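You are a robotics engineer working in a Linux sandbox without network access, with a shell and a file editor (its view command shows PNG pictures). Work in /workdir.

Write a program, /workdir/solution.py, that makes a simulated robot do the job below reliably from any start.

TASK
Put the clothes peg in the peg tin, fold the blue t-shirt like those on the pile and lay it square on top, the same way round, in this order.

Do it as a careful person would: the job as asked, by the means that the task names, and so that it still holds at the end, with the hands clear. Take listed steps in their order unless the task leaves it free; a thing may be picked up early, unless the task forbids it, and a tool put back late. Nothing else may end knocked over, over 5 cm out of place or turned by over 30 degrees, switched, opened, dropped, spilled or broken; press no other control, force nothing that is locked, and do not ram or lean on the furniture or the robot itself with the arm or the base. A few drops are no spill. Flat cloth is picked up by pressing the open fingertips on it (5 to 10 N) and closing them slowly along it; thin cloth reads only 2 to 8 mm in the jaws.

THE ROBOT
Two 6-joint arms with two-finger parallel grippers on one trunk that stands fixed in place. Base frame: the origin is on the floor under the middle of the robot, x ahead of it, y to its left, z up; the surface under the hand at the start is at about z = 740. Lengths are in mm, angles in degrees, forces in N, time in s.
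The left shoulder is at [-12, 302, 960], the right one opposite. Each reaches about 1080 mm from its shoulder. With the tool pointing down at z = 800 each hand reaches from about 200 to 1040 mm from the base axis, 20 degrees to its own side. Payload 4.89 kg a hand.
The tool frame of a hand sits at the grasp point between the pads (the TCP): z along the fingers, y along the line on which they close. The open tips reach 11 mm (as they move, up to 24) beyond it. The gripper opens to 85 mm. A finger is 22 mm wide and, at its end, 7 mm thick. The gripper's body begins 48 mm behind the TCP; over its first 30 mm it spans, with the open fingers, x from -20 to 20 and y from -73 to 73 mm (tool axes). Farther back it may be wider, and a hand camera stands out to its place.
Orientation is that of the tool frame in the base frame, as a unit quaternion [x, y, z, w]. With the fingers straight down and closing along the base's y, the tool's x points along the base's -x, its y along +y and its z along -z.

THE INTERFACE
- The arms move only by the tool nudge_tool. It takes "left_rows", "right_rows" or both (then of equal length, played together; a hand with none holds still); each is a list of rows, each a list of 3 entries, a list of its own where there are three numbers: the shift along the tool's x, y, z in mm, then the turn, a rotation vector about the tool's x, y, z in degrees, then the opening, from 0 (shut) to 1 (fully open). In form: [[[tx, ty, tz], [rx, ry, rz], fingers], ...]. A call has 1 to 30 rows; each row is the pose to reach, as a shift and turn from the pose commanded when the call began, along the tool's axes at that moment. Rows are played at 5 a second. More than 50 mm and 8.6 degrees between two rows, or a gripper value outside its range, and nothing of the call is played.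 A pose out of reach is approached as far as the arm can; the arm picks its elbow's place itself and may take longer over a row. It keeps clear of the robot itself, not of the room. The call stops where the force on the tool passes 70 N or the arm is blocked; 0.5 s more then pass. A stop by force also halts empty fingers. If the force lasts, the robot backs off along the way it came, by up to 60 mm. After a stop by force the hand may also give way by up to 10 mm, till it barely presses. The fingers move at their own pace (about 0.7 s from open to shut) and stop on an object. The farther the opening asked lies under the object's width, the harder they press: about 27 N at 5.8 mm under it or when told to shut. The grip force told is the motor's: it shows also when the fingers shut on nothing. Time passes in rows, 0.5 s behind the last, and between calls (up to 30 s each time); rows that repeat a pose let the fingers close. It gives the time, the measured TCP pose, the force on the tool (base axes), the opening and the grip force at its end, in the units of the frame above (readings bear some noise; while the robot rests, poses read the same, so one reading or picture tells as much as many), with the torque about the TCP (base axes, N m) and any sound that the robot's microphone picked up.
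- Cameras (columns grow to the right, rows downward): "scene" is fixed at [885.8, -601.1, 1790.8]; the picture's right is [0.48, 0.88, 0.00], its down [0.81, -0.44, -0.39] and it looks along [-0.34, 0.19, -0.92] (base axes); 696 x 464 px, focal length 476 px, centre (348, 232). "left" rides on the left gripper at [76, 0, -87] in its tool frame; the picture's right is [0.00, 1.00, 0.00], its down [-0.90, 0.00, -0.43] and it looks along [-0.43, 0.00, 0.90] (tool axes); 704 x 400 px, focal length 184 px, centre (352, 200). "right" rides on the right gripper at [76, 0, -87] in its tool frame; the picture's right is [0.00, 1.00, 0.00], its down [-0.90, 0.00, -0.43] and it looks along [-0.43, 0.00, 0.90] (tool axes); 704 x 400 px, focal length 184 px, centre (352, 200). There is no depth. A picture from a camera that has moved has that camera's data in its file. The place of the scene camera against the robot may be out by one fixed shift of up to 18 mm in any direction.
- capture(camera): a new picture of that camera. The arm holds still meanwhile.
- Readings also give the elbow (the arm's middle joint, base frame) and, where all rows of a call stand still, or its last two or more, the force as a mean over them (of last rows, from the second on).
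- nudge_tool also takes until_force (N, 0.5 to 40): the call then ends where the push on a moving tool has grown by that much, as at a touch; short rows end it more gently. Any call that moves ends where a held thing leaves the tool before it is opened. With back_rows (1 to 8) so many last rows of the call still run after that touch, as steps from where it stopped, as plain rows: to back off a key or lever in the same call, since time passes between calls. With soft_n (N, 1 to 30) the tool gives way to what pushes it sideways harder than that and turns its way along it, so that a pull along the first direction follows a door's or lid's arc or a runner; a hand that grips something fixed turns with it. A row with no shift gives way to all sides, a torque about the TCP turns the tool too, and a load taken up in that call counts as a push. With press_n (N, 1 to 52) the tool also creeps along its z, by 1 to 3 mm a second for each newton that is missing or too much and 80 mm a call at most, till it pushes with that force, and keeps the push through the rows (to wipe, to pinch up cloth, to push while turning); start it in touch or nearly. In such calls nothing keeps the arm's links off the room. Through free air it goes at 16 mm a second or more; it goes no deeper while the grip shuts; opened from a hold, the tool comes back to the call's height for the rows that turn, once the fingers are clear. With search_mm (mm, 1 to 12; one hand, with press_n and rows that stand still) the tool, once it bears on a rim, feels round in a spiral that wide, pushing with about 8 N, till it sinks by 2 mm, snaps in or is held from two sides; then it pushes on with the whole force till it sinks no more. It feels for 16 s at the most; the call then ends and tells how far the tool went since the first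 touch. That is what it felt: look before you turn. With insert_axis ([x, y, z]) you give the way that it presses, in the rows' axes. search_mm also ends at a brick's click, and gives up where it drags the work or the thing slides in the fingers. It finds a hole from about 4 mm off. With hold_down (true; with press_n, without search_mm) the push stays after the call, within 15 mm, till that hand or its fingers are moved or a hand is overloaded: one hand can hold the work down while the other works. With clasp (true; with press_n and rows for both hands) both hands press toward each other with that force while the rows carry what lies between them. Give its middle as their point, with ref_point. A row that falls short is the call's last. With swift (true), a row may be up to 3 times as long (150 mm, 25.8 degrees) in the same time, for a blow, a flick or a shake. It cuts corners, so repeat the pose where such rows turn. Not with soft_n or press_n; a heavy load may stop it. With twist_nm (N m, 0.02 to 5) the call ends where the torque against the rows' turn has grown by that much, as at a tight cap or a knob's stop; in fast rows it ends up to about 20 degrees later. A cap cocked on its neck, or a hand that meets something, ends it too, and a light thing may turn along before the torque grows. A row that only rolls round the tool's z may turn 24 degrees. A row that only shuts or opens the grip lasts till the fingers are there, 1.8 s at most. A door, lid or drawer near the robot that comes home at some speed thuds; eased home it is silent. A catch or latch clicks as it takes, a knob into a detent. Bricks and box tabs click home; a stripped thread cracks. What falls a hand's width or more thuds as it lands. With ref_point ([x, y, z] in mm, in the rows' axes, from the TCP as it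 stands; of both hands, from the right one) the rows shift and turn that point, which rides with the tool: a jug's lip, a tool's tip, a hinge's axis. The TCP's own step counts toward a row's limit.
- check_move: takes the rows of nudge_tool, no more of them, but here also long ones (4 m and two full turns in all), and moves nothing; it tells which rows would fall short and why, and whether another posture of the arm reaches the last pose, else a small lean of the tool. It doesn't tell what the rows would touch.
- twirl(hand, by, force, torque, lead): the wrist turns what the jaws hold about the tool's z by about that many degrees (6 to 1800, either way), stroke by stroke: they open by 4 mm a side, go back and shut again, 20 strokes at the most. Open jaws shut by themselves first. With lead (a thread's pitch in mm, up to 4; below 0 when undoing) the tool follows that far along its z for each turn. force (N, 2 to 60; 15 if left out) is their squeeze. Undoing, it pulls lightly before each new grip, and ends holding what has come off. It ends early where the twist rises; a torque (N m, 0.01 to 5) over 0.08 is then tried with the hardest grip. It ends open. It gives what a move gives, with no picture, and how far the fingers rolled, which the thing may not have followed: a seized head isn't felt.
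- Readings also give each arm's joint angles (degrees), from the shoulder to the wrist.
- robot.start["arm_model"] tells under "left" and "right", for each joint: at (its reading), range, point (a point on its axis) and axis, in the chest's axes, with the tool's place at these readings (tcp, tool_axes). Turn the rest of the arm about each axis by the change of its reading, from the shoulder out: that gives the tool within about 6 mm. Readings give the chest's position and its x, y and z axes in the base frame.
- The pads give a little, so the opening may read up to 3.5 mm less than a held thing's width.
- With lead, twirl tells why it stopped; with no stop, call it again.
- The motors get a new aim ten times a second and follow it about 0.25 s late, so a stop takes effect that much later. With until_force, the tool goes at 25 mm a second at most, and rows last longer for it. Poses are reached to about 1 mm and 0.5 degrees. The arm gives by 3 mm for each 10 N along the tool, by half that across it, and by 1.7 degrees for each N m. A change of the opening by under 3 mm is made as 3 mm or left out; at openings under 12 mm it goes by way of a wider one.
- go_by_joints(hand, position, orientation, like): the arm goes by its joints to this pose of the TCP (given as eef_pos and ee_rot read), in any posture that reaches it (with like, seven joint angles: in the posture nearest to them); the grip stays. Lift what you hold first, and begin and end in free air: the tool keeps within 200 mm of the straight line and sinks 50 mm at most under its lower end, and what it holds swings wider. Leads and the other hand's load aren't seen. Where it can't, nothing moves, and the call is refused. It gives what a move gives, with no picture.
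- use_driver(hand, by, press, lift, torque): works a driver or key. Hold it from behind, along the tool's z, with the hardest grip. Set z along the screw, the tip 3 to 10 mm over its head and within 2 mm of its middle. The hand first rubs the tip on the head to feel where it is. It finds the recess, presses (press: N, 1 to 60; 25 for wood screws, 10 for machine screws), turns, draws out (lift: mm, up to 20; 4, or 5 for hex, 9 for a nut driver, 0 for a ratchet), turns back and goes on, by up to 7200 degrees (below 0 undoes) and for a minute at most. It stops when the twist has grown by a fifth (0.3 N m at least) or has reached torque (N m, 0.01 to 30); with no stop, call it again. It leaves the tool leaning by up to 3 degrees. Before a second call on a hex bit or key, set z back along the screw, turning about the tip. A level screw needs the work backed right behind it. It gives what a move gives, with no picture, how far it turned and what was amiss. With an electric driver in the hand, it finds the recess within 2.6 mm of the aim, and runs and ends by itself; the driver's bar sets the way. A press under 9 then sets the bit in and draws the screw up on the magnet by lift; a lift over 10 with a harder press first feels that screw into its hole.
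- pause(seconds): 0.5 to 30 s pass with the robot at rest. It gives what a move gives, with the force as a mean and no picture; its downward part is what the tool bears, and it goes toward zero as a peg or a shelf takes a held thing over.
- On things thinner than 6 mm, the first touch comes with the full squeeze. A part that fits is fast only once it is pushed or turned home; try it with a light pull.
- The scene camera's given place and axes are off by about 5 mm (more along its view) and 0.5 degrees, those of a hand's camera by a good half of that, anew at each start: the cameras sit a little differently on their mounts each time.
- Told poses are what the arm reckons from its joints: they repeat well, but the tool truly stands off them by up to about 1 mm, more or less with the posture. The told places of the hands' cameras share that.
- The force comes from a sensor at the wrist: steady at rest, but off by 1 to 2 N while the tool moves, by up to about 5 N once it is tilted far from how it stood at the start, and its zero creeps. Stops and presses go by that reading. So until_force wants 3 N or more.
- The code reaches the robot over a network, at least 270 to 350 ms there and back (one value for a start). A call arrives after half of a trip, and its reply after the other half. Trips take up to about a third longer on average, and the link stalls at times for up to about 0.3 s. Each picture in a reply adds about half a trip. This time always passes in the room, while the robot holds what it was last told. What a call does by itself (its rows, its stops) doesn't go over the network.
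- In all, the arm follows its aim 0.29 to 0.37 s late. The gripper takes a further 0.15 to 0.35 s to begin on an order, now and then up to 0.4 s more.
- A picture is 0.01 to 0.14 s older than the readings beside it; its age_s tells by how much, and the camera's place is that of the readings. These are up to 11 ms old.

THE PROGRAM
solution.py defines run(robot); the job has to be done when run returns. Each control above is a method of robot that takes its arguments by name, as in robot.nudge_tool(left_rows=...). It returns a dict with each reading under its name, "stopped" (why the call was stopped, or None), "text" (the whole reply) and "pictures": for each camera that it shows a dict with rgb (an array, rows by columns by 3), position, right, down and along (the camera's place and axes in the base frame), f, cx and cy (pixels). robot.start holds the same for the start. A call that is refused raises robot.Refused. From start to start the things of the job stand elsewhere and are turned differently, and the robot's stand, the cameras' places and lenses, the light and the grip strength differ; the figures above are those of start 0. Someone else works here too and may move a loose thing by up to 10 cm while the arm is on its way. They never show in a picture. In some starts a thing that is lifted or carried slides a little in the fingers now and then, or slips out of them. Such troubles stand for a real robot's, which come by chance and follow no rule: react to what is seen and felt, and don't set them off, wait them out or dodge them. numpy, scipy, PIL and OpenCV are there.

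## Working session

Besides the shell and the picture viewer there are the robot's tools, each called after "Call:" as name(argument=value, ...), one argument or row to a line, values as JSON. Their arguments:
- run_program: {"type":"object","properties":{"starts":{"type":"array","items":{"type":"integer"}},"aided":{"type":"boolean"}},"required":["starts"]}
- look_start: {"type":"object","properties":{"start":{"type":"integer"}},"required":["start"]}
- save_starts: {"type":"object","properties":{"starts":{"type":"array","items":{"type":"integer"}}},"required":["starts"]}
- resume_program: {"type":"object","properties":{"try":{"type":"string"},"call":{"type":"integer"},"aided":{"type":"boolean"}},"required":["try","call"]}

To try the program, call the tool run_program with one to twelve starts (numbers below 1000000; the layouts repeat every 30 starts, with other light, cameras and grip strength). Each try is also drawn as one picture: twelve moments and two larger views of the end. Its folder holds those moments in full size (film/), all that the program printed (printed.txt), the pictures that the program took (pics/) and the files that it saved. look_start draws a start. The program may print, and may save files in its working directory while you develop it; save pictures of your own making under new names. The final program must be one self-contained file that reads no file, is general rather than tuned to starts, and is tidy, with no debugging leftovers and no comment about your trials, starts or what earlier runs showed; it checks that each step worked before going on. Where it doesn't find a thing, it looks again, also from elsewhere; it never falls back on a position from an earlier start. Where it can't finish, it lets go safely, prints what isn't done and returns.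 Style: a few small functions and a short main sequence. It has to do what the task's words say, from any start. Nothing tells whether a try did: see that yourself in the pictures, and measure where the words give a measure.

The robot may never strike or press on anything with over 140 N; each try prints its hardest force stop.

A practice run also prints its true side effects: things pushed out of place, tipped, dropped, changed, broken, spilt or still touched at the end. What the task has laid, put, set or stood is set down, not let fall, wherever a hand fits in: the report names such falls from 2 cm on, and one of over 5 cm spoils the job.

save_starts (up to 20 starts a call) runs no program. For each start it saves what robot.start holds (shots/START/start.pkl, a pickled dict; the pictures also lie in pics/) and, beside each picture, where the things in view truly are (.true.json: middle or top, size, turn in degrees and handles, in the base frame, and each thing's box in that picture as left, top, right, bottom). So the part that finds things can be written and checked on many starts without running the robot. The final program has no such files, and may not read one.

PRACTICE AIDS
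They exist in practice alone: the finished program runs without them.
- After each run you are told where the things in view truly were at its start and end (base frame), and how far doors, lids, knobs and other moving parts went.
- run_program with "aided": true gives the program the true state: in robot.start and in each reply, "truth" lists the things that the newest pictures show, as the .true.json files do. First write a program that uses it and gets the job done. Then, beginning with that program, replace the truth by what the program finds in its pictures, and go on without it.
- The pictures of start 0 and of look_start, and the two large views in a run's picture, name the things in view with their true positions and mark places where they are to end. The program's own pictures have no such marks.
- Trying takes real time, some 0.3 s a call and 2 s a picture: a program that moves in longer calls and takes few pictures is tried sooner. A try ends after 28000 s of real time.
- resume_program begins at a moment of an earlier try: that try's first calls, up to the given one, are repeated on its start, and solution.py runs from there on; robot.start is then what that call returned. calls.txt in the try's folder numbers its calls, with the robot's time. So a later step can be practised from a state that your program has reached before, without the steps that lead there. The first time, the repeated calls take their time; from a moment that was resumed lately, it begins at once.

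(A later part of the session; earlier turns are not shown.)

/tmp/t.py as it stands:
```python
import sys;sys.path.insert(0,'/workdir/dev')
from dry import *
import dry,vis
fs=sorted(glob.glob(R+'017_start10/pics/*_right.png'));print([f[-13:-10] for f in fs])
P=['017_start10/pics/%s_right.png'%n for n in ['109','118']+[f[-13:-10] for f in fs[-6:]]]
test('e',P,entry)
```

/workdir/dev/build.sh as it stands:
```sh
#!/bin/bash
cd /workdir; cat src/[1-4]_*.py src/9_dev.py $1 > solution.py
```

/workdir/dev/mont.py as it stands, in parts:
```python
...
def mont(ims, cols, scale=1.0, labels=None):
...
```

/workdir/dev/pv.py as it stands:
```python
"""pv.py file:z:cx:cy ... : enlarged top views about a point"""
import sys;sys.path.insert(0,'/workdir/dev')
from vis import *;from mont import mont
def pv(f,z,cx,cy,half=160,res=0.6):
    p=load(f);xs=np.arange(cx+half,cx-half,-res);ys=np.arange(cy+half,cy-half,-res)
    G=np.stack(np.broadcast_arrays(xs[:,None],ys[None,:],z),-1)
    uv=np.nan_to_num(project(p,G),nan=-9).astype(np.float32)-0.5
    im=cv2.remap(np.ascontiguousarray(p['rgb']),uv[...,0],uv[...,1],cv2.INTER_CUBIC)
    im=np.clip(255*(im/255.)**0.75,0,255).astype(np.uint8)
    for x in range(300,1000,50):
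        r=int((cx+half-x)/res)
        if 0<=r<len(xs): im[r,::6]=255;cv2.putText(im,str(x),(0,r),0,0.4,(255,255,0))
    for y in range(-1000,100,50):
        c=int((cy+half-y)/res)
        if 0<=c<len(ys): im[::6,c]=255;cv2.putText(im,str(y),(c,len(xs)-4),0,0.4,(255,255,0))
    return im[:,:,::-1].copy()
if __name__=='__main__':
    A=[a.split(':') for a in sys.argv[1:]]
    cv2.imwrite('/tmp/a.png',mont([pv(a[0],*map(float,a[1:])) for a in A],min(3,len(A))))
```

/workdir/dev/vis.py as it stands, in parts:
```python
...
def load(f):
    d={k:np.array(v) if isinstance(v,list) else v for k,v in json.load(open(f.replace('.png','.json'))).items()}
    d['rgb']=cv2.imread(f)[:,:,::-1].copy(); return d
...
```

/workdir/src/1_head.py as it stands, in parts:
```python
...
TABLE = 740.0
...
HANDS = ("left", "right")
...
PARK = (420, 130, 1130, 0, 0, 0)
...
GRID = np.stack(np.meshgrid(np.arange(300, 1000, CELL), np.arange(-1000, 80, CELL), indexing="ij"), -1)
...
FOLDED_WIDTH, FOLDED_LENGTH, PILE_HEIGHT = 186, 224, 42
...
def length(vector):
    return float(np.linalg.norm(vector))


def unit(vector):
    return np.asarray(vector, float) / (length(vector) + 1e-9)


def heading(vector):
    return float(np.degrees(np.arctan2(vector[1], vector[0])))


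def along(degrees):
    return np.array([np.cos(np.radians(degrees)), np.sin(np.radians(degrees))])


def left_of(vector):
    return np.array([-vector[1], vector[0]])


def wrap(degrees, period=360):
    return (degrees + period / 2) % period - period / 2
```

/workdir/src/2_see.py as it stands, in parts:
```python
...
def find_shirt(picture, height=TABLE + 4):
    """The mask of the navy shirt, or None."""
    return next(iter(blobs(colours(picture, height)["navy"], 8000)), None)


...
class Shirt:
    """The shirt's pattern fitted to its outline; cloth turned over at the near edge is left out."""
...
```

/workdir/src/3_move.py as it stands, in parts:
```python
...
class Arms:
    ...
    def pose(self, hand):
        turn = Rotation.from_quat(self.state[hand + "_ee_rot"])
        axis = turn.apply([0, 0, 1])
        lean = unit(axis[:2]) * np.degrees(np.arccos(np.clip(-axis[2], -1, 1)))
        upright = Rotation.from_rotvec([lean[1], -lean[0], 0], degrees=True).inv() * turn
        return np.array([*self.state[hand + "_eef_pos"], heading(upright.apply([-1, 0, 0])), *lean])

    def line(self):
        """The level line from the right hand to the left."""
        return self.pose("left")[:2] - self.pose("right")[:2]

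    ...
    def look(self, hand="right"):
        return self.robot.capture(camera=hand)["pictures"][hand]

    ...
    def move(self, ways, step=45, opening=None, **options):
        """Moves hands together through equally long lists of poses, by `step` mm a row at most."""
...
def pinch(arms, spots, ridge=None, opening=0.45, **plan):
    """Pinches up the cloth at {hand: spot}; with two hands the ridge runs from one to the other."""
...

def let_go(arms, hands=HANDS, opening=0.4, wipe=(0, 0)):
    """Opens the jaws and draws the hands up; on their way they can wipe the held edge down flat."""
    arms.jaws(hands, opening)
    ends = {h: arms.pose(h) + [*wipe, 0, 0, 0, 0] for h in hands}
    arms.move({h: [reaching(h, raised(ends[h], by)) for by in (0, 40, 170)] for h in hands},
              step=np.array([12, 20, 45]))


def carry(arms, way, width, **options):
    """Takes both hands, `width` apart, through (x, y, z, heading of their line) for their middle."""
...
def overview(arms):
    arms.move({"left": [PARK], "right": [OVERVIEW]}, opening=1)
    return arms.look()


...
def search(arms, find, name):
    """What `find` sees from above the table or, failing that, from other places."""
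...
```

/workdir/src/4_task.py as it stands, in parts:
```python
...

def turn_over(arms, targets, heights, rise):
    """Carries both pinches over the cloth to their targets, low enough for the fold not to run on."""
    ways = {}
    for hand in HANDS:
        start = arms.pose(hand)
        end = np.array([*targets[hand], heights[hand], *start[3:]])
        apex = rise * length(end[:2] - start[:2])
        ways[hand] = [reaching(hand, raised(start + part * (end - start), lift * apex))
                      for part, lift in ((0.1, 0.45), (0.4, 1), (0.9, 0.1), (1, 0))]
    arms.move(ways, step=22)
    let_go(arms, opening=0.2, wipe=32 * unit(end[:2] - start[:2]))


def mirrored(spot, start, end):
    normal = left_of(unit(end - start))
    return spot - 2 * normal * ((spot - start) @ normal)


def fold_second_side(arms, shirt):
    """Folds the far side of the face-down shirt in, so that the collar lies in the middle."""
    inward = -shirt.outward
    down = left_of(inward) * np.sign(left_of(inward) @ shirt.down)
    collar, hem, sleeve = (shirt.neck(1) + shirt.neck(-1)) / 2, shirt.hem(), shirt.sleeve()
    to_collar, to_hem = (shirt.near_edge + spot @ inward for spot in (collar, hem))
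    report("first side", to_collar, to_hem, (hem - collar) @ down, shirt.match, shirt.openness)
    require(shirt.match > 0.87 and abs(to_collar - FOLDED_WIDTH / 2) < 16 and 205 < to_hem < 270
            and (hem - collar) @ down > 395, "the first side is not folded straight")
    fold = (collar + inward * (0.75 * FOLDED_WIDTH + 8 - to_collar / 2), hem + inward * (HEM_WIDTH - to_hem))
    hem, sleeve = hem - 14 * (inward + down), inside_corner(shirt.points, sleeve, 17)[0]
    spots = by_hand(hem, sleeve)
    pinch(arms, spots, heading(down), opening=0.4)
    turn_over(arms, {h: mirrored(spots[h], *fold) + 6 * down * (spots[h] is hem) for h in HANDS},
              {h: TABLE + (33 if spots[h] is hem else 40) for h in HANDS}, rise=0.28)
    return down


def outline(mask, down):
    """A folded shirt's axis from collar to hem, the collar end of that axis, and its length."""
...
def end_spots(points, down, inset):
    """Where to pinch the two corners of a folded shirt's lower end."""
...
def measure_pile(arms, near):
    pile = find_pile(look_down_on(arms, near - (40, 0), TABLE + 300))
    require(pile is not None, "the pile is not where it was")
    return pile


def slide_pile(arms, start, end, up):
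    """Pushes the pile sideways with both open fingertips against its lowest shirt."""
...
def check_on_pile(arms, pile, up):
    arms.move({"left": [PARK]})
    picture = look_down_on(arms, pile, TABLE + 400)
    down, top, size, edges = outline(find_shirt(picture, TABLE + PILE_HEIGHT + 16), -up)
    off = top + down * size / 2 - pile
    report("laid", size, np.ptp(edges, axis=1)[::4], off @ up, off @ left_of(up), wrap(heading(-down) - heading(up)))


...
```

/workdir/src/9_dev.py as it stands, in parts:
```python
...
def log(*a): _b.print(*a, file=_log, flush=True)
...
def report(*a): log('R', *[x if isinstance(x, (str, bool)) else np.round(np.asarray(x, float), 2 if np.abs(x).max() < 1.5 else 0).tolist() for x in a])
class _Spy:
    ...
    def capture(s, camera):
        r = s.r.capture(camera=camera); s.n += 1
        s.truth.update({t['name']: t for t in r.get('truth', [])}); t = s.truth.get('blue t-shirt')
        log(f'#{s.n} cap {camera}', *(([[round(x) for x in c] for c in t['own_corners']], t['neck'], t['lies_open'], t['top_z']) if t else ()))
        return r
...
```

Call:
resume_program(
  try="017_start10",
  call=83,
  aided=true,
)

```text
start 10: the program ran to its end; ended at 332 s after 40 calls; force stops 0; side effects: tee pile was pushed out of place; picture: runs/018_start10/film.png
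truly, at the start (base frame, mm): clothes peg middle [549.0, -59.0, 748.0], turned -88.0 degrees; peg tin middle [713.0, -731.0, 765.0], turned -85.0 degrees; blue t-shirt middle [555.0, -389.0, 772.0], its own corners (two of the hem, then the upper outer ends) [[634.0, -385.0, 741.0], [562.0, -393.0, 741.0], [506.0, -291.0, 741.0], [610.0, -466.0, 741.0]], the middle of its top edge [471.0, -366.0, 745.0], 21% lying open; coffee jug middle [827.0, 200.0, 975.0], turned 0.0 degrees
truly, at the end (base frame, mm): clothes peg middle [713.0, -731.0, 752.0], turned 0.0 degrees; peg tin middle [713.0, -731.0, 765.0], turned -85.0 degrees; blue t-shirt middle [467.0, -316.0, 800.0], its own corners (two of the hem, then the upper outer ends) [[553.0, -429.0, 783.0], [543.0, -355.0, 783.0], [468.0, -320.0, 800.0], [512.0, -297.0, 812.0]], the middle of its top edge [522.0, -265.0, 772.0], 25% lying open; folded t-shirt middle [490.0, -363.0, 771.0], turned -86.0 degrees; folded t-shirt middle [493.0, -358.0, 750.0], turned -85.0 degrees; coffee jug middle [827.0, 200.0, 975.0], turned 0.0 degrees; tablet dish middle [690.0, 395.0, 910.0], turned 180.0 degrees
truly, parts that move: radio tuning knob turns from 0 (shut) to 270 (open) degrees: 0 at the start, 0 to 0 on the way, 0 at the end; radio volume knob turns from 0 (shut) to 270 (open) degrees: 0 at the start, 0 to 0 on the way, 0 at the end
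```

```bash
cd /workdir; cat > dev/res.py <<'E'
"""res.py run: all pictures of a run, top views where the camera looks down from high"""
import sys,glob;sys.path.insert(0,'/workdir/dev')
from pv import *
ims=[];names=[]
for r in sys.argv[1].split(','):
  fs=[f for f in sorted(glob.glob(f'/workdir/runs/{r}*/pics/*.png')) if '/000_' not in f]
  if len(sys.argv)>2: fs=[fs[int(i)] for i in sys.argv[2].split(',')]
  for f in fs:
    p=load(f)
    if 'scene' in f: im=cv2.resize(p['rgb'][100:350,200:450,::-1],(440,440))
    elif p['position'][2]<1000 or 'left' in f: im=cv2.resize(p['rgb'][0:330,(0 if 'right' in f else 187):][:,:330,::-1] if 0 else p['rgb'][:,:,::-1],None,fx=440/704,fy=440/704)
    elif p['position'][2]>1280: im=pv(f,750,560,-235,275,1.25)
    else: im=pv(f,798,*p['position'][:2],154,0.7)
    ims.append(im);names.append(r+' '+f[-13:-4])
cv2.imwrite('/tmp/a.png',mont(ims,min(4,len(ims)),1,names))
E
python dev/res.py 018 2>/dev/null; cut -c1-200 runs/018_start10/log.txt
```

```text
#1 [1 t=207] overview<search l [421, 129, 1131, 0, 0, 0] F[0, -1, -1] g85.1/0 r [620, -280, 1214, 0, 0, 0] F[0, 0, 0] g85.1/0 gap313/263 
#2 cap right [[658, -437, 742], [508, -437, 751], [588, -103, 756], [746, -105, 752]] [520.0, -19.0, 744.0] 0.72 764.0
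R first side 79.0 230.0 425.0 0.95 0.77
#3 [9 t=212] pinch<fold_second_side l [734, -118, 766, -90, 0, 0] F[-1, -1, 0] g33.9/0 r [651, -424, 766, -90, 0, 0] F[0, 0, 2] g33.6/0 gap171/23 
#4 [60 t=220] pinch<fold_second_side l [734, -118, 766, -90, 0, 0] F[-2, -1, 7] g3.5/21 r [651, -424, 767, -90, 0, 0] F[-1, 0, 5] g6.4/2 gap171/23 
#5 [84 t=224] turn_over<fold_second_side l [502, -112, 777, -90, 0, 0] F[0, -1, 1] g3.8/21 r [571, -427, 772, -90, 0, 0] F[2, 0, 4] g2.9/24 gap175/89 
#6 [101 t=226] let_go<turn_over l [502, -112, 777, -90, 0, 0] F[0, -1, 1] g16.6/0 r [571, -427, 772, -90, 0, 0] F[1, 0, 1] g16.6/0 gap175/89 
#7 [114 t=229] let_go<turn_over l [470, -114, 946, -90, 0, 0] F[0, -1, 0] g16.6/0 r [538, -429, 940, -90, 0, 0] F[0, 0, 0] g16.6/0 gap174/173 
#8 [116 t=233] overview<fold_in_half l [420, 130, 1130, 0, 0, 0] F[0, -1, 0] g85.1/0 r [620, -281, 1214, 0, 0, 0] F[0, 0, 0] g85.1/0 gap315/263 
#9 cap right [[540, -439, 762], [499, -433, 767], [574, -114, 753], [466, -106, 760]] [512.0, -25.0, 743.0] 0.46 773.0
R strip 431.0 [174.0, 172.0, 168.0, 164.0, 162.0, 156.0, 146.0, 130.0] -92.0
#10 [123 t=238] pinch<fold_in_half l [454, -437, 770, 3, 34, 2] F[-1, -1, 0] g38.7/0 r [541, -434, 771, 3, -22, -1] F[-1, 0, 7] g39.0/1 gap37/290 
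#11 [180 t=246] pinch<fold_in_half l [457, -437, 769, 3, 34, 2] F[-2, 0, 7] g3.5/24 r [542, -434, 772, 3, -22, -1] F[-1, 0, 6] g3.8/8 gap35/288 
#12 [216 t=252] turn_over<fold_in_half l [467, -32, 783, 3, 34, 2] F[0, -1, 0] g3.5/24 r [553, -43, 784, 3, -22, -1] F[0, -1, 0] g3.5/6 gap37/34 
#13 [227 t=254] let_go<turn_over l [467, -32, 783, 3, 34, 2] F[0, -1, 0] g16.3/0 r [554, -43, 783, 3, -22, -1] F[0, 0, 0] g17.6/0 gap37/33 
#14 [238 t=257] let_go<turn_over l [467, 0, 952, 3, 34, 2] F[-1, -1, -1] g16.6/0 r [554, -11, 953, 3, -22, -1] F[-1, 0, -1] g17.6/0 gap37/71 
#15 [240 t=260] overview<search l [420, 129, 1130, 0, 0, 0] F[0, -2, 0] g85.1/0 r [620, -280, 1213, 0, 0, 0] F[0, 0, 0] g84.8/0 gap314/262 
#16 cap right [[567, -21, 755], [524, -13, 760], [572, -81, 751], [464, -68, 753]] [515.0, 10.0, 743.0] 0.26 801.0
#17 [244 t=265] look_down_on<measure_pile r [534, -796, 1040, 0, 0, 0] F[0, 0, 0] g84.8/0 gap580/262 
#18 cap right [[567, -21, 755], [524, -13, 760], [572, -81, 751], [464, -68, 753]] [515.0, 10.0, 743.0] 0.26 801.0
#19 [250 t=273] slide_pile<entry r [504, -820, 761, 93, -1, 15] F[0, 0, 0] g84.8/0 gap679/262 
#20 [262 t=280] slide_pile<entry r [501, -466, 763, 94, -1, 15] F[0, -2, 5] g85.1/1 gap509/262 
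#21 [264 t=282] slide_pile<entry r [503, -495, 959, 93, -1, 15] F[0, 0, 0] g84.8/0 gap503/262 
#22 [267 t=286] look_down_on<measure_pile r [530, -360, 1041, 0, 0, 0] F[0, 0, 0] g84.8/0 gap358/263 
#23 cap right [[567, -21, 755], [524, -13, 760], [572, -81, 751], [464, -68, 753]] [515.0, 10.0, 743.0] 0.26 801.0
#24 [269 t=289] overview<lay_by_collar l [420, 130, 1130, 0, 0, 0] F[0, -2, 0] g85.1/0 r [620, -279, 1212, 0, 0, 0] F[-1, 0, 0] g84.8/0 gap313/262 
#25 cap right [[567, -21, 755], [524, -13, 760], [572, -81, 751], [464, -68, 753]] [515.0, 10.0, 743.0] 0.26 801.0
R packet 217.0 [173.0, 174.0, 173.0, 169.0, 169.0, 170.0, 173.0] -93.0
#26 [279 t=293] pinch<lay_by_collar l [444, -11, 775, -4, 34, -2] F[0, -1, 0] g38.1/0 r [578, -20, 771, 17, 0, 0] F[0, 0, 1] g38.4/0 gap39/19 
#27 [333 t=301] pinch<lay_by_collar l [449, -12, 769, -3, 34, -3] F[-2, -1, 7] g4.8/24 r [578, -20, 770, 17, 0, 0] F[0, -1, 7] g2.9/8 gap35/19 
#28 [380 t=307] carry<lay_by_collar l [356, -312, 1040, -84, 2, -20] F[1, 0, -1] g3.8/24 r [371, -443, 1044, -64, -2, 21] F[1, 0, 0] g2.6/8 gap64/352 
#29 cap left [[364, -428, 1034], [403, -362, 1004], [419, -330, 900], [345, -323, 962]] [381.0, -279.0, 969.0] 0.15 1043.0
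#30 cap scene [[364, -428, 1034], [404, -361, 1004], [420, -327, 900], [346, -323, 962]] [379.0, -278.0, 969.0] 0.15 1043.0
#31 [428 t=313] carry<lay_by_collar l [550, -290, 821, -85, 2, -21] F[0, -1, 0] g3.8/23 r [563, -424, 820, -65, -3, 21] F[0, 0, 1] g2.6/8 gap64/105 
#32 [441 t=314] let_go<lay_by_collar l [550, -290, 820, -85, 2, -20] F[1, -2, 0] g17.3/0 r [562, -424, 819, -65, -2, 20] F[0, 0, 1] g16.6/0 gap63/107 
#33 [461 t=317] let_go<lay_by_collar l [590, -286, 990, -85, 2, -20] F[0, -1, -1] g17.3/0 r [603, -420, 990, -65, -2, 21] F[0, 0, 0] g16.3/0 gap64/176 
#34 [465 t=321] check_on_pile<entry l [422, 132, 1128, 0, 0, 0] F[0, -1, 0] g17.3/0 gap452/260 
#35 [469 t=324] look_down_on<check_on_pile r [560, -364, 1140, 0, 0, 0] F[0, 0, 0] g16.3/0 gap369/260 
#36 cap right [[553, -429, 783], [543, -355, 783], [468, -320, 800], [512, -297, 812]] [522.0, -265.0, 772.0] 0.25 832.0
R laid 211.0 [183.0, 189.0, 189.0, 185.0, 175.0, 173.0] -7.0 29.0 -21.0
#37 [472 t=326] side_view<entry l [420, 130, 1130, 0, 0, 0] F[0, -1, 0] g17.3/0 gap368/262 
#38 [474 t=329] side_view<entry r [560, -595, 791, 0, 0, 0] F[0, 0, 0] g16.3/0 gap565/262 
#39 cap right [[553, -429, 783], [543, -355, 783], [468, -320, 800], [512, -297, 812]] [522.0, -265.0, 772.0] 0.25 832.0
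#40 [477 t=332] side_view<entry r [560, -593, 1000, 0, 0, 0] F[0, 0, 0] g16.3/0 gap535/262 
```

View /tmp/a.png

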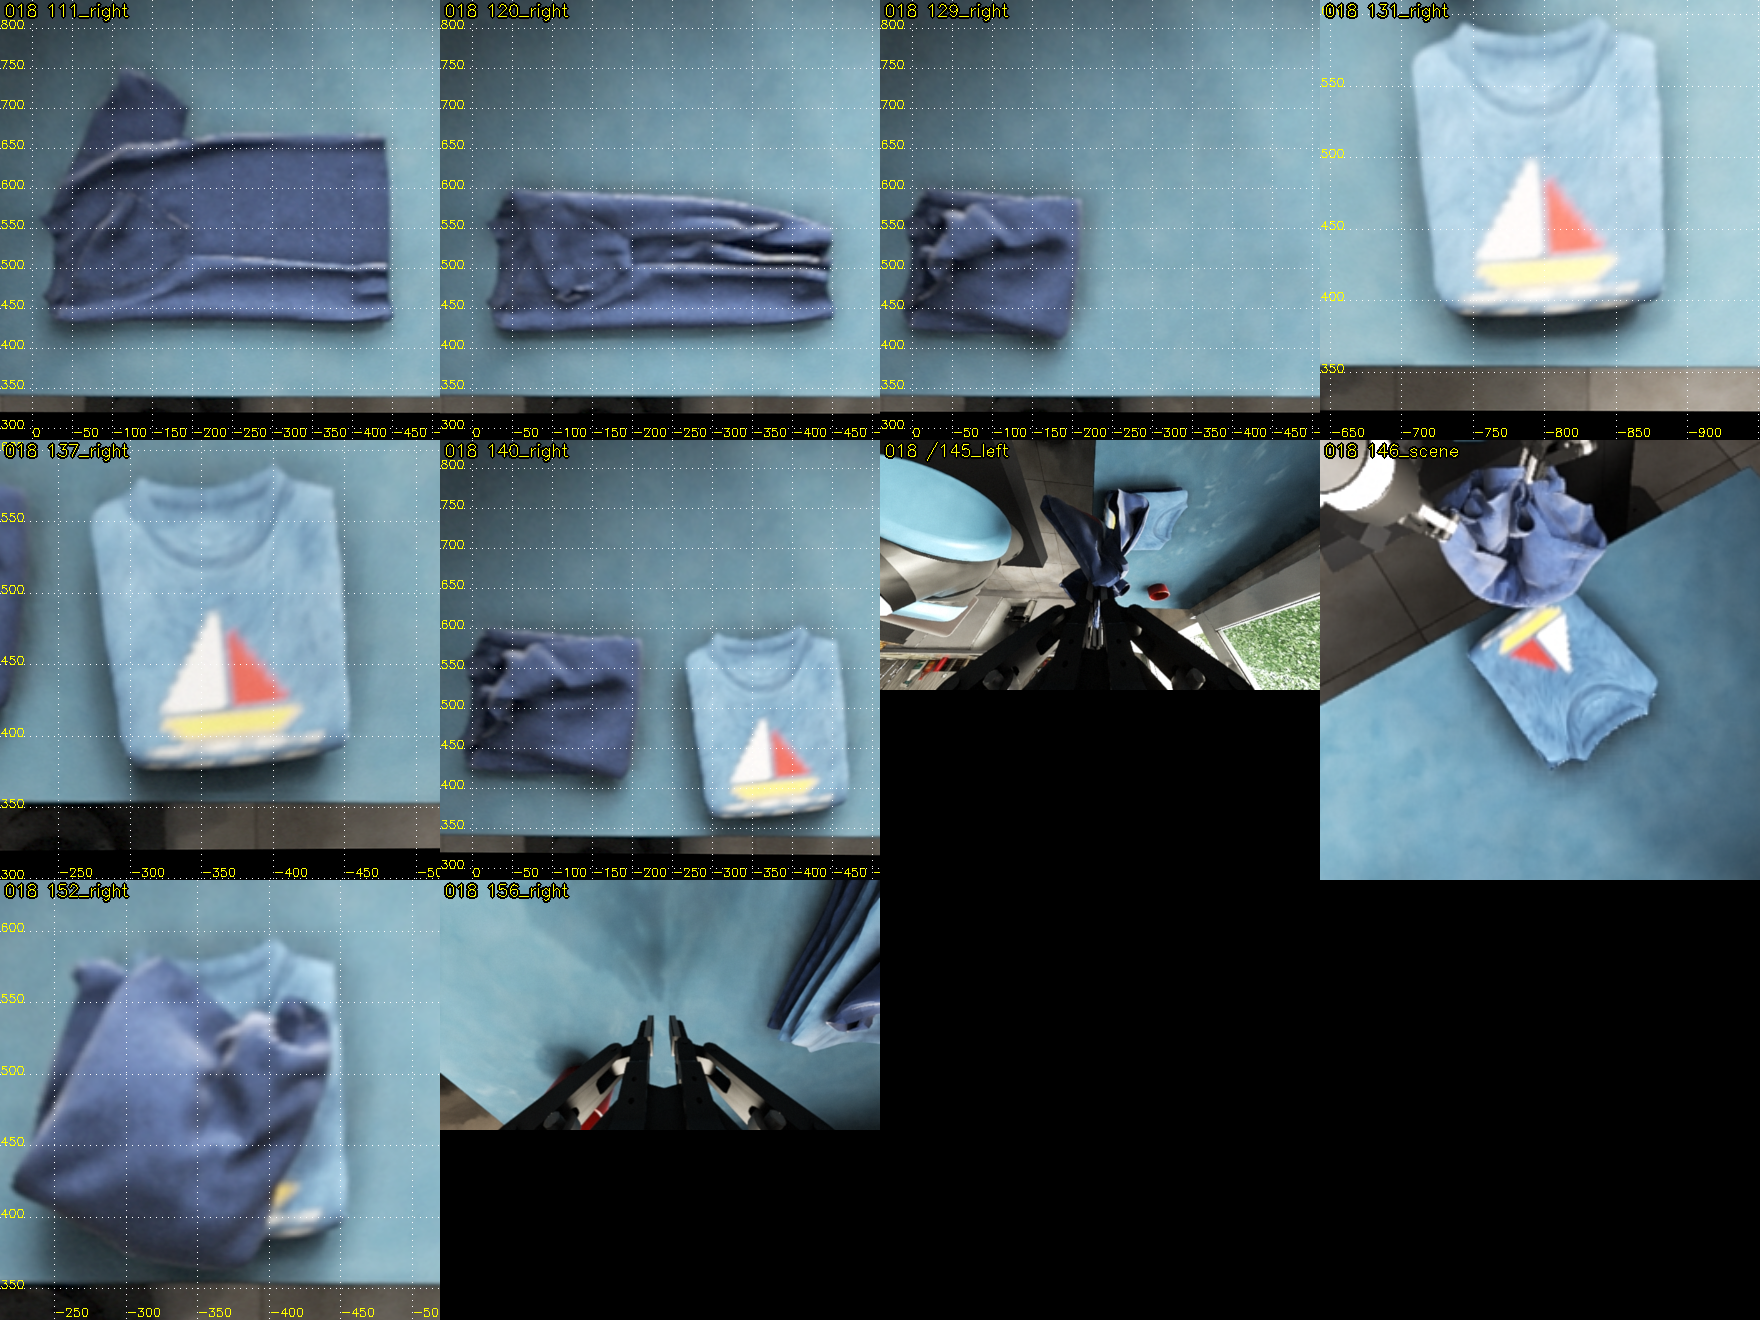

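```bash
cd /workdir && python - <<'E' 2>/dev/null
import sys,glob,re;sys.path.insert(0,'/workdir/dev')
from pv import *
ims=[];names=[]
for s in (0,3,4,6):
    d=f'/workdir/runs/017_start{s}';L=open(d+'/log.txt').read().split('\n')
    fs=sorted(f for f in glob.glob(d+'/pics/*.png') if '000_' not in f);k=-1;n=0
    for l in L:
        if ' cap ' in l: k+=1;last=l
        if l.startswith('R packet'):
            ims.append(pv(fs[k],755,500,[-360,-150][n],150,0.75));names.append(f'{s} top {last.split()[-1]}');n+=1
cv2.imwrite('/tmp/a.png',mont(ims,4,1,names))
E
```

```text
(no output)
```

View /tmp/a.png

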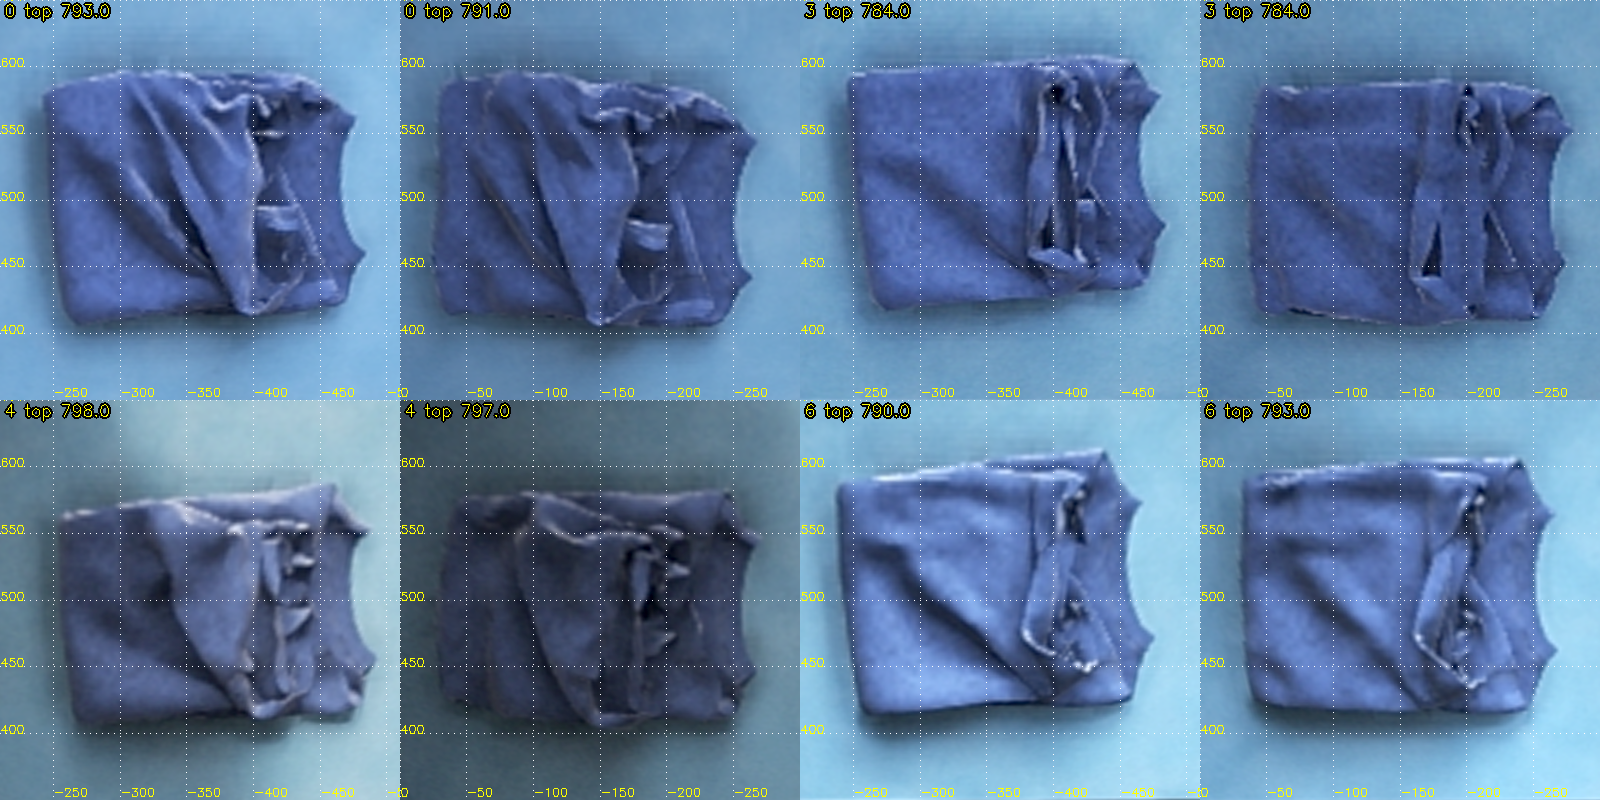

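```bash
cd /workdir && python - <<'E'
s=open('src/3_move.py').read()
s=s.replace('def let_go(arms, hands=HANDS, opening=0.4, wipe=(0, 0)):','def let_go(arms, hands=HANDS, opening=0.4, wipes=None):')
s=s.replace('ends = {h: arms.pose(h) + [*wipe, 0, 0, 0, 0] for h in hands}','ends = {h: arms.pose(h) + [*(wipes or {}).get(h, (0, 0)), 0, 0, 0, 0] for h in hands}')
open('src/3_move.py','w').write(s)
s=open('src/4_task.py').read()
s=s.replace('''    let_go(arms, opening=0.2, wipe=32 * unit(end[:2] - start[:2]))
''','''    let_go(arms, opening=0.25, wipes=wipes)
''').replace("def turn_over(arms, targets, heights, rise):","def turn_over(arms, targets, heights, rise, wipes=None):")
s=s.replace("{h: TABLE + (33 if spots[h] is hem else 40) for h in HANDS}, rise=0.28)","{h: TABLE + (35 if spots[h] is hem else 44) for h in HANDS}, 0.28,\n              {h: -32 * inward for h in HANDS if spots[h] is sleeve})")
open('src/4_task.py','w').write(s)
s=open('src/9_dev.py').read()
s=s.replace("        log(f'#{s.n} cap {camera}',","        P=[(*[round(x) for x in q['centre'][:2]],round(q['yaw'])) for q in r.get('truth', []) if q['name']=='folded t-shirt']\n        log(f'#{s.n} cap {camera}', *P,")
open('src/9_dev.py','w').write(s)
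E
cat > dev/e2.py <<'E'

def side_view(arms, pile):
    arms.move({"left": [PARK]})
    arms.move({"right": [(pile[0]+40, pile[1]-260, 1000, 0,0,0),(pile[0]+40, pile[1]-260, 790, 0,0,0)]},opening=1);arms.look()
    arms.move({"right": [(pile[0]+40, pile[1]-260, 1000, 0,0,0)]})

def fold_collar(arms, down):
    mask = find_shirt(overview(arms), TABLE + 9)
    down, top, size, edges = outline(mask, down)
    widths = np.ptp(edges, axis=1)
    report("strip", size, widths[::8], heading(down))
    half = widths[:6].mean() / 2 - 20
    spots = dict(zip(HANDS, sorted([top + 32 * down + side * half * left_of(down) for side in (1, -1)], key=lambda spot: spot[0])))
    pinch(arms, spots)
    crease = top + 216 * down
    turn_over(arms, {h: mirrored(spots[h], crease, crease + left_of(down)) - 14*down for h in HANDS},
              {h: TABLE + 46 for h in HANDS}, 0.36, {h: 45*down for h in HANDS})
    return -down

def pinch_fold(arms, down, turn=0):
    mask = find_shirt(overview(arms), TABLE + 16)
    down, top, size, edges = outline(mask, down)
    report("packet", size, np.ptp(edges, axis=1)[::4], heading(down))
    pinch(arms, dict(zip(HANDS, end_spots(GRID[mask], down, 8)[::-1])), ground=TABLE + 5, turn=turn)
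    return down, size

def entry(arms):
    global HEM_WIDTH
    HEM_WIDTH=172
    down = fold_second_side(arms, Shirt(search(arms, find_shirt, "shirt")))
    down = fold_collar(arms, down)
    down, size = pinch_fold(arms, down, wrap(180 - heading(down)))
    start, angle = (arms.pose("left") + arms.pose("right")) / 2, heading(arms.line())
    angle = 90 + wrap(angle - 90)
    carry(arms, [(*start[:2], start[2] + 8, angle), (655, -220, start[2] + 8, 90), (645, -220, start[2] + 4, 90)], length(arms.line()), step=15)
    let_go(arms)
    home, up = measure_pile(arms, search(arms, find_pile, "pile")[0])
    pile = np.array([min(home[0], 495), -220])
    slide_pile(arms, home, pile, up)
    pile, up = measure_pile(arms, pile)
    down, size = pinch_fold(arms, along(180))
    start, angle = (arms.pose("left") + arms.pose("right")) / 2, heading(up) + 90
    edge = pile - up * size / 2;top = TABLE + PILE_HEIGHT + 24
    carry(arms, [(*(start[:2] - 15 * up), top + 30, angle), (*(pile + 50 * up), top + 75, angle), (*(edge + 70 * up), top + 40, angle), (*(edge + 12 * up), top + 10, angle)], length(arms.line()), step=15)
    let_go(arms)
    check_on_pile(arms, pile, up)
    side_view(arms, pile)
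E
dev/build.sh dev/e2.py; python /tmp/t.py >/dev/null 2>&1;  cut -c1-190 /tmp/dry/log.txt | sed 's/F\[0, 0, 0\] //g; s/\[[0-9]* t=/[/' | grep -v ' cap ' | tail -n +3
```

```text
#1 [2] overview<search l [420, 130, 1130, 0, 0, 0] g85.0/0 r [620, -280, 1213, 0, 0, 0] g85.0/0 gap314/262 
R first side 79.0 232.0 422.0 0.95 0.77
#3 [7] pinch<fold_second_side l [736, -122, 766, -90, 0, 0] g34.0/0 r [652, -422, 766, -90, 0, 0] g34.0/0 gap166/25 
#4 [9] pinch<fold_second_side l [736, -122, 766, -90, 0, 0] g4/25 r [652, -422, 766, -90, 0, 0] g4/25 gap166/25 
#5 [12] turn_over<fold_second_side l [499, -114, 784, -90, 0, 0] g4/25 r [561, -425, 775, -90, 0, 0] g4/25 gap171/96 
#6 [13] let_go<turn_over l [499, -114, 784, -90, 0, 0] g21.2/0 r [561, -425, 775, -90, 0, 0] g21.2/0 gap171/96 
#7 [16] let_go<turn_over l [467, -114, 954, -90, 0, 0] g21.2/0 r [561, -425, 945, -90, 0, 0] g21.2/0 gap172/180 
#8 [19] overview<fold_collar l [420, 130, 1130, 0, 0, 0] g85.0/0 r [620, -280, 1213, 0, 0, 0] g85.0/0 gap314/262 
R strip 433.0 [170.0, 168.0, 162.0, 160.0, 160.0, 160.0, 160.0, 160.0] -88.0
#10 [23] pinch<fold_collar l [433, -55, 766, 2, 0, 0] g38.2/0 r [562, -51, 770, 2, -34, -1] g38.2/0 gap43/39 
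#11 [24] pinch<fold_collar l [433, -55, 766, 2, 0, 0] g4/25 r [562, -51, 770, 2, -34, -1] g4/25 gap43/39 
#12 [30] turn_over<fold_collar l [443, -409, 786, 2, 3, -5] g4/25 r [572, -405, 786, 2, -34, -1] g4/25 gap49/237 
#13 [31] let_go<turn_over l [443, -409, 786, 2, 3, -5] g21.2/0 r [572, -405, 786, 2, -34, -1] g21.2/0 gap49/237 
#14 [33] let_go<turn_over l [444, -454, 956, 2, 9, -20] g21.2/0 r [574, -450, 956, 2, -34, -1] g21.2/0 gap51/304 
#15 [37] overview<pinch_fold l [420, 130, 1130, 0, 0, 0] g85.0/0 r [620, -280, 1213, 0, 0, 0] g85.0/0 gap314/262 
R packet 222.0 [170.0, 170.0, 168.0, 170.0, 170.0, 168.0, 170.0] 90.0
#17 [41] pinch<pinch_fold l [563, -18, 774, -22, -20, 8] g38.2/0 r [435, -14, 772, -2, 12, 0] g38.2/0 gap44/19 
#18 [43] pinch<pinch_fold l [563, -18, 774, -22, -20, 8] g4/25 r [435, -14, 772, -2, 12, 0] g4/25 gap44/19 
#19 [49] carry<entry l [645, -156, 777, 70, 0, -21] g4/25 r [645, -284, 777, 90, 0, 21] g4/25 gap62/25 
#20 [50] let_go<entry l [645, -156, 777, 70, 0, -21] g34.0/0 r [645, -284, 777, 90, 0, 21] g34.0/0 gap62/25 
#21 [52] let_go<entry l [645, -156, 947, 70, 0, -21] g34.0/0 r [645, -284, 947, 90, 0, 21] g34.0/0 gap62/76 
#22 [55] overview<search l [420, 130, 1130, 0, 0, 0] g85.0/0 r [620, -280, 1213, 0, 0, 0] g85.0/0 gap314/262 
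#24 [59] look_down_on<measure_pile r [533, -797, 1040, 0, 0, 0] g85.0/0 gap581/262 
#26 [66] slide_pile<entry r [497, -465, 761, 95, -1, 15] g85.0/0 gap508/262 
#27 [68] slide_pile<entry r [496, -326, 761, 95, -1, 15] g85.0/0 gap406/262 
#28 [71] slide_pile<entry r [498, -356, 960, 95, -1, 15] g85.0/0 gap391/262 
#29 [74] look_down_on<measure_pile r [522, -220, 1040, 0, 0, 0] g85.0/0 gap246/262 
#31 [76] overview<pinch_fold l [420, 130, 1130, 0, 0, 0] g85.0/0 r [620, -280, 1213, 0, 0, 0] g85.0/0 gap314/262 
R packet 260.0 [212.0, 212.0, 210.0, 204.0, 198.0, 188.0, 180.0, 182.0] -179.0
#33 [81] pinch<pinch_fold l [366, -381, 771, -88, 0, 0] g38.2/0 r [370, -521, 774, 92, -1, 22] g38.2/0 gap49/273 
#34 [82] pinch<pinch_fold l [366, -381, 771, -88, 0, 0] g4/25 r [370, -521, 774, 92, -1, 22] g4/25 gap49/273 
#35 [89] carry<entry l [374, -385, 822, -84, 2, -20] g4/25 r [388, -524, 822, 96, -2, 20] g4/25 gap96/239 
#36 [90] carry<entry l [363, -386, 816, -84, 2, -20] g4/25 r [376, -526, 816, 96, -2, 20] g4/25 gap96/244 
#37 [91] let_go<entry l [363, -386, 816, -84, 2, -20] g34.0/0 r [376, -526, 816, 96, -2, 20] g34.0/0 gap96/244 
#38 [93] let_go<entry l [363, -386, 986, -84, 2, -20] g34.0/0 r [376, -526, 986, 96, -2, 20] g34.0/0 gap96/340 
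#39 [96] check_on_pile<entry l [420, 130, 1130, 0, 0, 0] g34.0/0 gap487/262 
#40 [100] look_down_on<check_on_pile r [563, -445, 1140, 0, 0, 0] g34.0/0 gap432/262 
R laid 237.0 [195.0, 193.0, 189.0, 183.0, 173.0, 166.0, 165.0] -22.0 -348.0 -11.0
#42 [101] side_view<entry l [420, 130, 1130, 0, 0, 0] g34.0/0 gap432/262 
#43 [104] side_view<entry r [527, -705, 790, 0, 0, 0] g85.0/0 gap607/262 
#45 [106] side_view<entry r [527, -705, 1000, 0, 0, 0] g85.0/0 gap552/262 
-> None
```

Call:
resume_program(
  try="017_start10",
  call=83,
  aided=true,
)

```text
start 10: the program crashed; ended at 333 s after 36 calls; force stops 0; side effects: tee pile was pushed out of place; boat tee is still touched; picture: runs/019_start10/film.png
truly, at the start (base frame, mm): clothes peg middle [549.0, -59.0, 748.0], turned -88.0 degrees; peg tin middle [713.0, -731.0, 765.0], turned -85.0 degrees; blue t-shirt middle [555.0, -389.0, 772.0], its own corners (two of the hem, then the upper outer ends) [[634.0, -385.0, 741.0], [562.0, -393.0, 741.0], [506.0, -291.0, 741.0], [610.0, -466.0, 741.0]], the middle of its top edge [471.0, -366.0, 745.0], 21% lying open; coffee jug middle [827.0, 200.0, 975.0], turned 0.0 degrees
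truly, at the end (base frame, mm): clothes peg middle [713.0, -731.0, 752.0], turned 0.0 degrees; peg tin middle [713.0, -731.0, 765.0], turned -85.0 degrees; blue t-shirt middle [690.0, -226.0, 760.0], its own corners (two of the hem, then the upper outer ends) [[816.0, -208.0, 755.0], [808.0, -263.0, 748.0], [700.0, -170.0, 759.0], [686.0, -223.0, 745.0]], the middle of its top edge [768.0, -238.0, 752.0], 25% lying open; folded t-shirt middle [490.0, -246.0, 771.0], turned -74.0 degrees; folded t-shirt middle [486.0, -216.0, 750.0], turned -84.0 degrees; coffee jug middle [827.0, 200.0, 975.0], turned 0.0 degrees
truly, parts that move: radio tuning knob turns from 0 (shut) to 270 (open) degrees: 0 at the start, 0 to 0 on the way, 0 at the end; radio volume knob turns from 0 (shut) to 270 (open) degrees: 0 at the start, 0 to 0 on the way, 0 at the end
Traceback (most recent call last):
  File "solution.py", line 765, in run
    entry(arms)
    ~~~~~^^^^^^
  File "solution.py", line 810, in entry
    carry(arms, [(*(start[:2] - 15 * up), top + 30, angle), (*(pile + 50 * up), top + 75, angle), (*(edge + 70 * up), top + 40, angle), (*(edge + 12 * up), top + 10, angle)], length(arms.line()), step=15)
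    ~~~~~^^^^^^^^^^^^^^^^^^^^^^^^^^^^^^^^^^^^^^^^^^^^^^^^^^^^^^^^^^^^^^^^^^^^^^^^^^^^^^^^^^^^^^^^^^^^^^^^^^^^^^^^^^^^^^^^^^^^^^^^^^^^^^^^^^^^^^^^^^^^^^^^^^^^^^^^^^^^^^^^^^^^^^^^^^^^^^^^^^^^^^^^^^^^^^^^^^^
  File "solution.py", line 387, in carry
    arms.move(ways, **options)
    ~~~~~~~~~^^^^^^^^^^^^^^^^^
  File "solution.py", line 324, in move
    self.play({hand: [(pose, self.opening[hand] if opening is None else opening)
    ~~~~~~~~~^^^^^^^^^^^^^^^^^^^^^^^^^^^^^^^^^^^^^^^^^^^^^^^^^^^^^^^^^^^^^^^^^^^
  File "solution.py", line 313, in play
    require(not self.state["stopped"], self.state["stopped"])
    ~~~~~~~^^^^^^^^^^^^^^^^^^^^^^^^^^^^^^^^^^^^^^^^^^^^^^^^^^
  File "solution.py", line 43, in require
    raise Setback(complaint)
<run_path>.Setback: stopped in row 4 (right hand): the held thing left the tool; the commanded pose is now the measured one
```

```bash
cd /workdir; python dev/res.py 019 2>/dev/null; grep -vE "overview|look_down|slide_pile|side_view" runs/019_start10/log.txt | cut -c1-200
```

```text
#2 cap right [[658, -437, 742], [508, -437, 751], [588, -103, 756], [746, -105, 752]] [520.0, -19.0, 744.0] 0.72 764.0
R first side 79.0 230.0 425.0 0.95 0.77
#3 [8 t=212] pinch<fold_second_side l [734, -117, 766, -90, 0, 0] F[0, -2, 1] g33.9/0 r [651, -424, 766, -90, 0, 0] F[0, 0, 2] g33.6/0 gap172/23 
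#4 [54 t=220] pinch<fold_second_side l [734, -118, 766, -90, 0, 0] F[-2, 0, 7] g3.8/19 r [651, -424, 767, -90, 0, 0] F[-1, 0, 7] g6.4/3 gap172/23 
#5 [80 t=224] turn_over<fold_second_side l [501, -110, 780, -90, 0, 0] F[0, -1, 1] g3.8/20 r [563, -426, 773, -90, 0, 0] F[1, 1, 1] g3.2/24 gap176/92 
#6 [91 t=226] let_go<turn_over l [501, -110, 780, -90, 0, 0] F[-1, -1, 0] g20.8/0 r [563, -426, 773, -90, 0, 0] F[0, 1, 1] g20.8/0 gap176/92 
#7 [107 t=228] let_go<turn_over l [468, -110, 949, -90, 0, 0] F[0, -1, 0] g20.8/0 r [562, -427, 942, -90, 0, 0] F[0, 0, 0] g21.1/0 gap177/174 
#9 cap right [[567, -436, 752], [516, -437, 751], [580, -104, 751], [469, -106, 758]] [514.0, -22.0, 743.0] 0.47 768.0
R strip 428.0 [172.0, 170.0, 164.0, 164.0, 162.0, 162.0, 160.0, 156.0] -89.0
#10 [117 t=236] pinch<fold_collar l [447, -54, 767, 1, 0, 0] F[-1, -1, 2] g38.4/0 r [577, -50, 771, 1, -34, 0] F[0, 0, 0] g38.1/0 gap44/39 
#11 [176 t=244] pinch<fold_collar l [448, -53, 768, 1, 0, 0] F[-1, 0, 7] g3.5/24 r [574, -50, 770, 1, -34, 0] F[1, 0, 9] g4.5/7 gap41/39 
#12 [214 t=249] turn_over<fold_collar l [452, -408, 784, 1, 2, -5] F[0, 0, 2] g3.5/24 r [584, -405, 783, 1, -34, 0] F[-1, 1, 2] g3.8/5 gap50/230 
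#13 [225 t=251] let_go<turn_over l [452, -408, 784, 1, 3, -5] F[0, -2, 1] g21.8/0 r [584, -405, 783, 1, -34, 0] F[-1, 0, 0] g20.8/0 gap51/230 
#14 [243 t=254] let_go<turn_over l [453, -452, 953, 1, 10, -21] F[0, -1, -1] g21.8/0 r [583, -450, 953, 1, -34, 0] F[-1, 0, 0] g20.8/0 gap60/298 
#16 cap right [[566, -484, 755], [514, -488, 749], [580, -372, 755], [524, -360, 745]] [520.0, -452.0, 755.0] 0.25 785.0
R packet 216.0 [164.0, 164.0, 164.0, 168.0, 170.0, 170.0, 164.0] 93.0
#17 [256 t=263] pinch<pinch_fold l [575, -283, 772, 13, -12, -3] F[0, -1, 4] g38.1/1 r [451, -314, 775, 13, 21, 5] F[0, 0, 2] g38.4/0 gap37/119 
#18 [327 t=270] pinch<pinch_fold l [576, -284, 774, 13, -12, -3] F[1, -1, 7] g8.3/24 r [451, -313, 773, 13, 21, 5] F[-1, 1, 7] g3.5/4 gap37/120 
#19 [366 t=275] carry<entry l [645, -154, 777, 90, 0, -21] F[2, -2, 4] g6.7/21 r [645, -284, 776, 90, 0, 22] F[1, 1, 2] g2.9/2 gap58/24 
#20 [388 t=278] let_go<entry l [646, -154, 778, 90, 1, -21] F[1, -1, -1] g33.9/0 r [645, -284, 775, 90, 0, 22] F[0, 0, 2] g33.3/0 gap59/25 
#21 [399 t=280] let_go<entry l [646, -155, 944, 90, 0, -21] F[0, -1, 0] g33.9/0 r [645, -284, 945, 90, 0, 22] F[0, 1, 0] g33.6/0 gap55/76 
#23 cap right [[833, -229, 755], [821, -281, 748], [723, -179, 754], [702, -233, 745]] [782.0, -254.0, 751.0] 0.26 780.0
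#25 cap right (500, -795, -87) (505, -792, -88) [[833, -229, 755], [821, -281, 748], [723, -179, 754], [702, -233, 745]] [782.0, -254.0, 751.0] 0.26 780.0
#31 cap right (487, -223, -85) (491, -217, -85) [[833, -229, 755], [821, -281, 748], [723, -179, 754], [702, -233, 745]] [782.0, -254.0, 751.0] 0.26 780.0
#33 cap right [[833, -229, 755], [821, -281, 748], [723, -179, 754], [702, -233, 745]] [782.0, -254.0, 751.0] 0.26 780.0
R packet 220.0 [167.0, 177.0, 177.0, 174.0, 172.0, 166.0, 162.0] 165.0
#34 [462 t=320] pinch<pinch_fold l [635, -159, 772, -102, 0, 0] F[0, 0, 4] g38.4/0 r [610, -280, 776, 78, 2, 12] F[0, 2, 10] g46.1/2 gap61/70 
#35 [573 t=331] pinch<pinch_fold l [636, -159, 774, -102, 0, 0] F[2, 0, 7] g7.7/12 r [611, -280, 777, 78, 3, 12] F[2, 0, 7] g30.4/9 gap61/71 
#36 [591 t=333] carry<entry l [628, -157, 811, -103, -4, -14] F[1, -1, -1] g6.4/10 r [599, -278, 812, 76, 4, 18] F[0, 0, 0] g0.0/19 gap80/78 stopped in row 4 (right hand): the held thing left the tool
```

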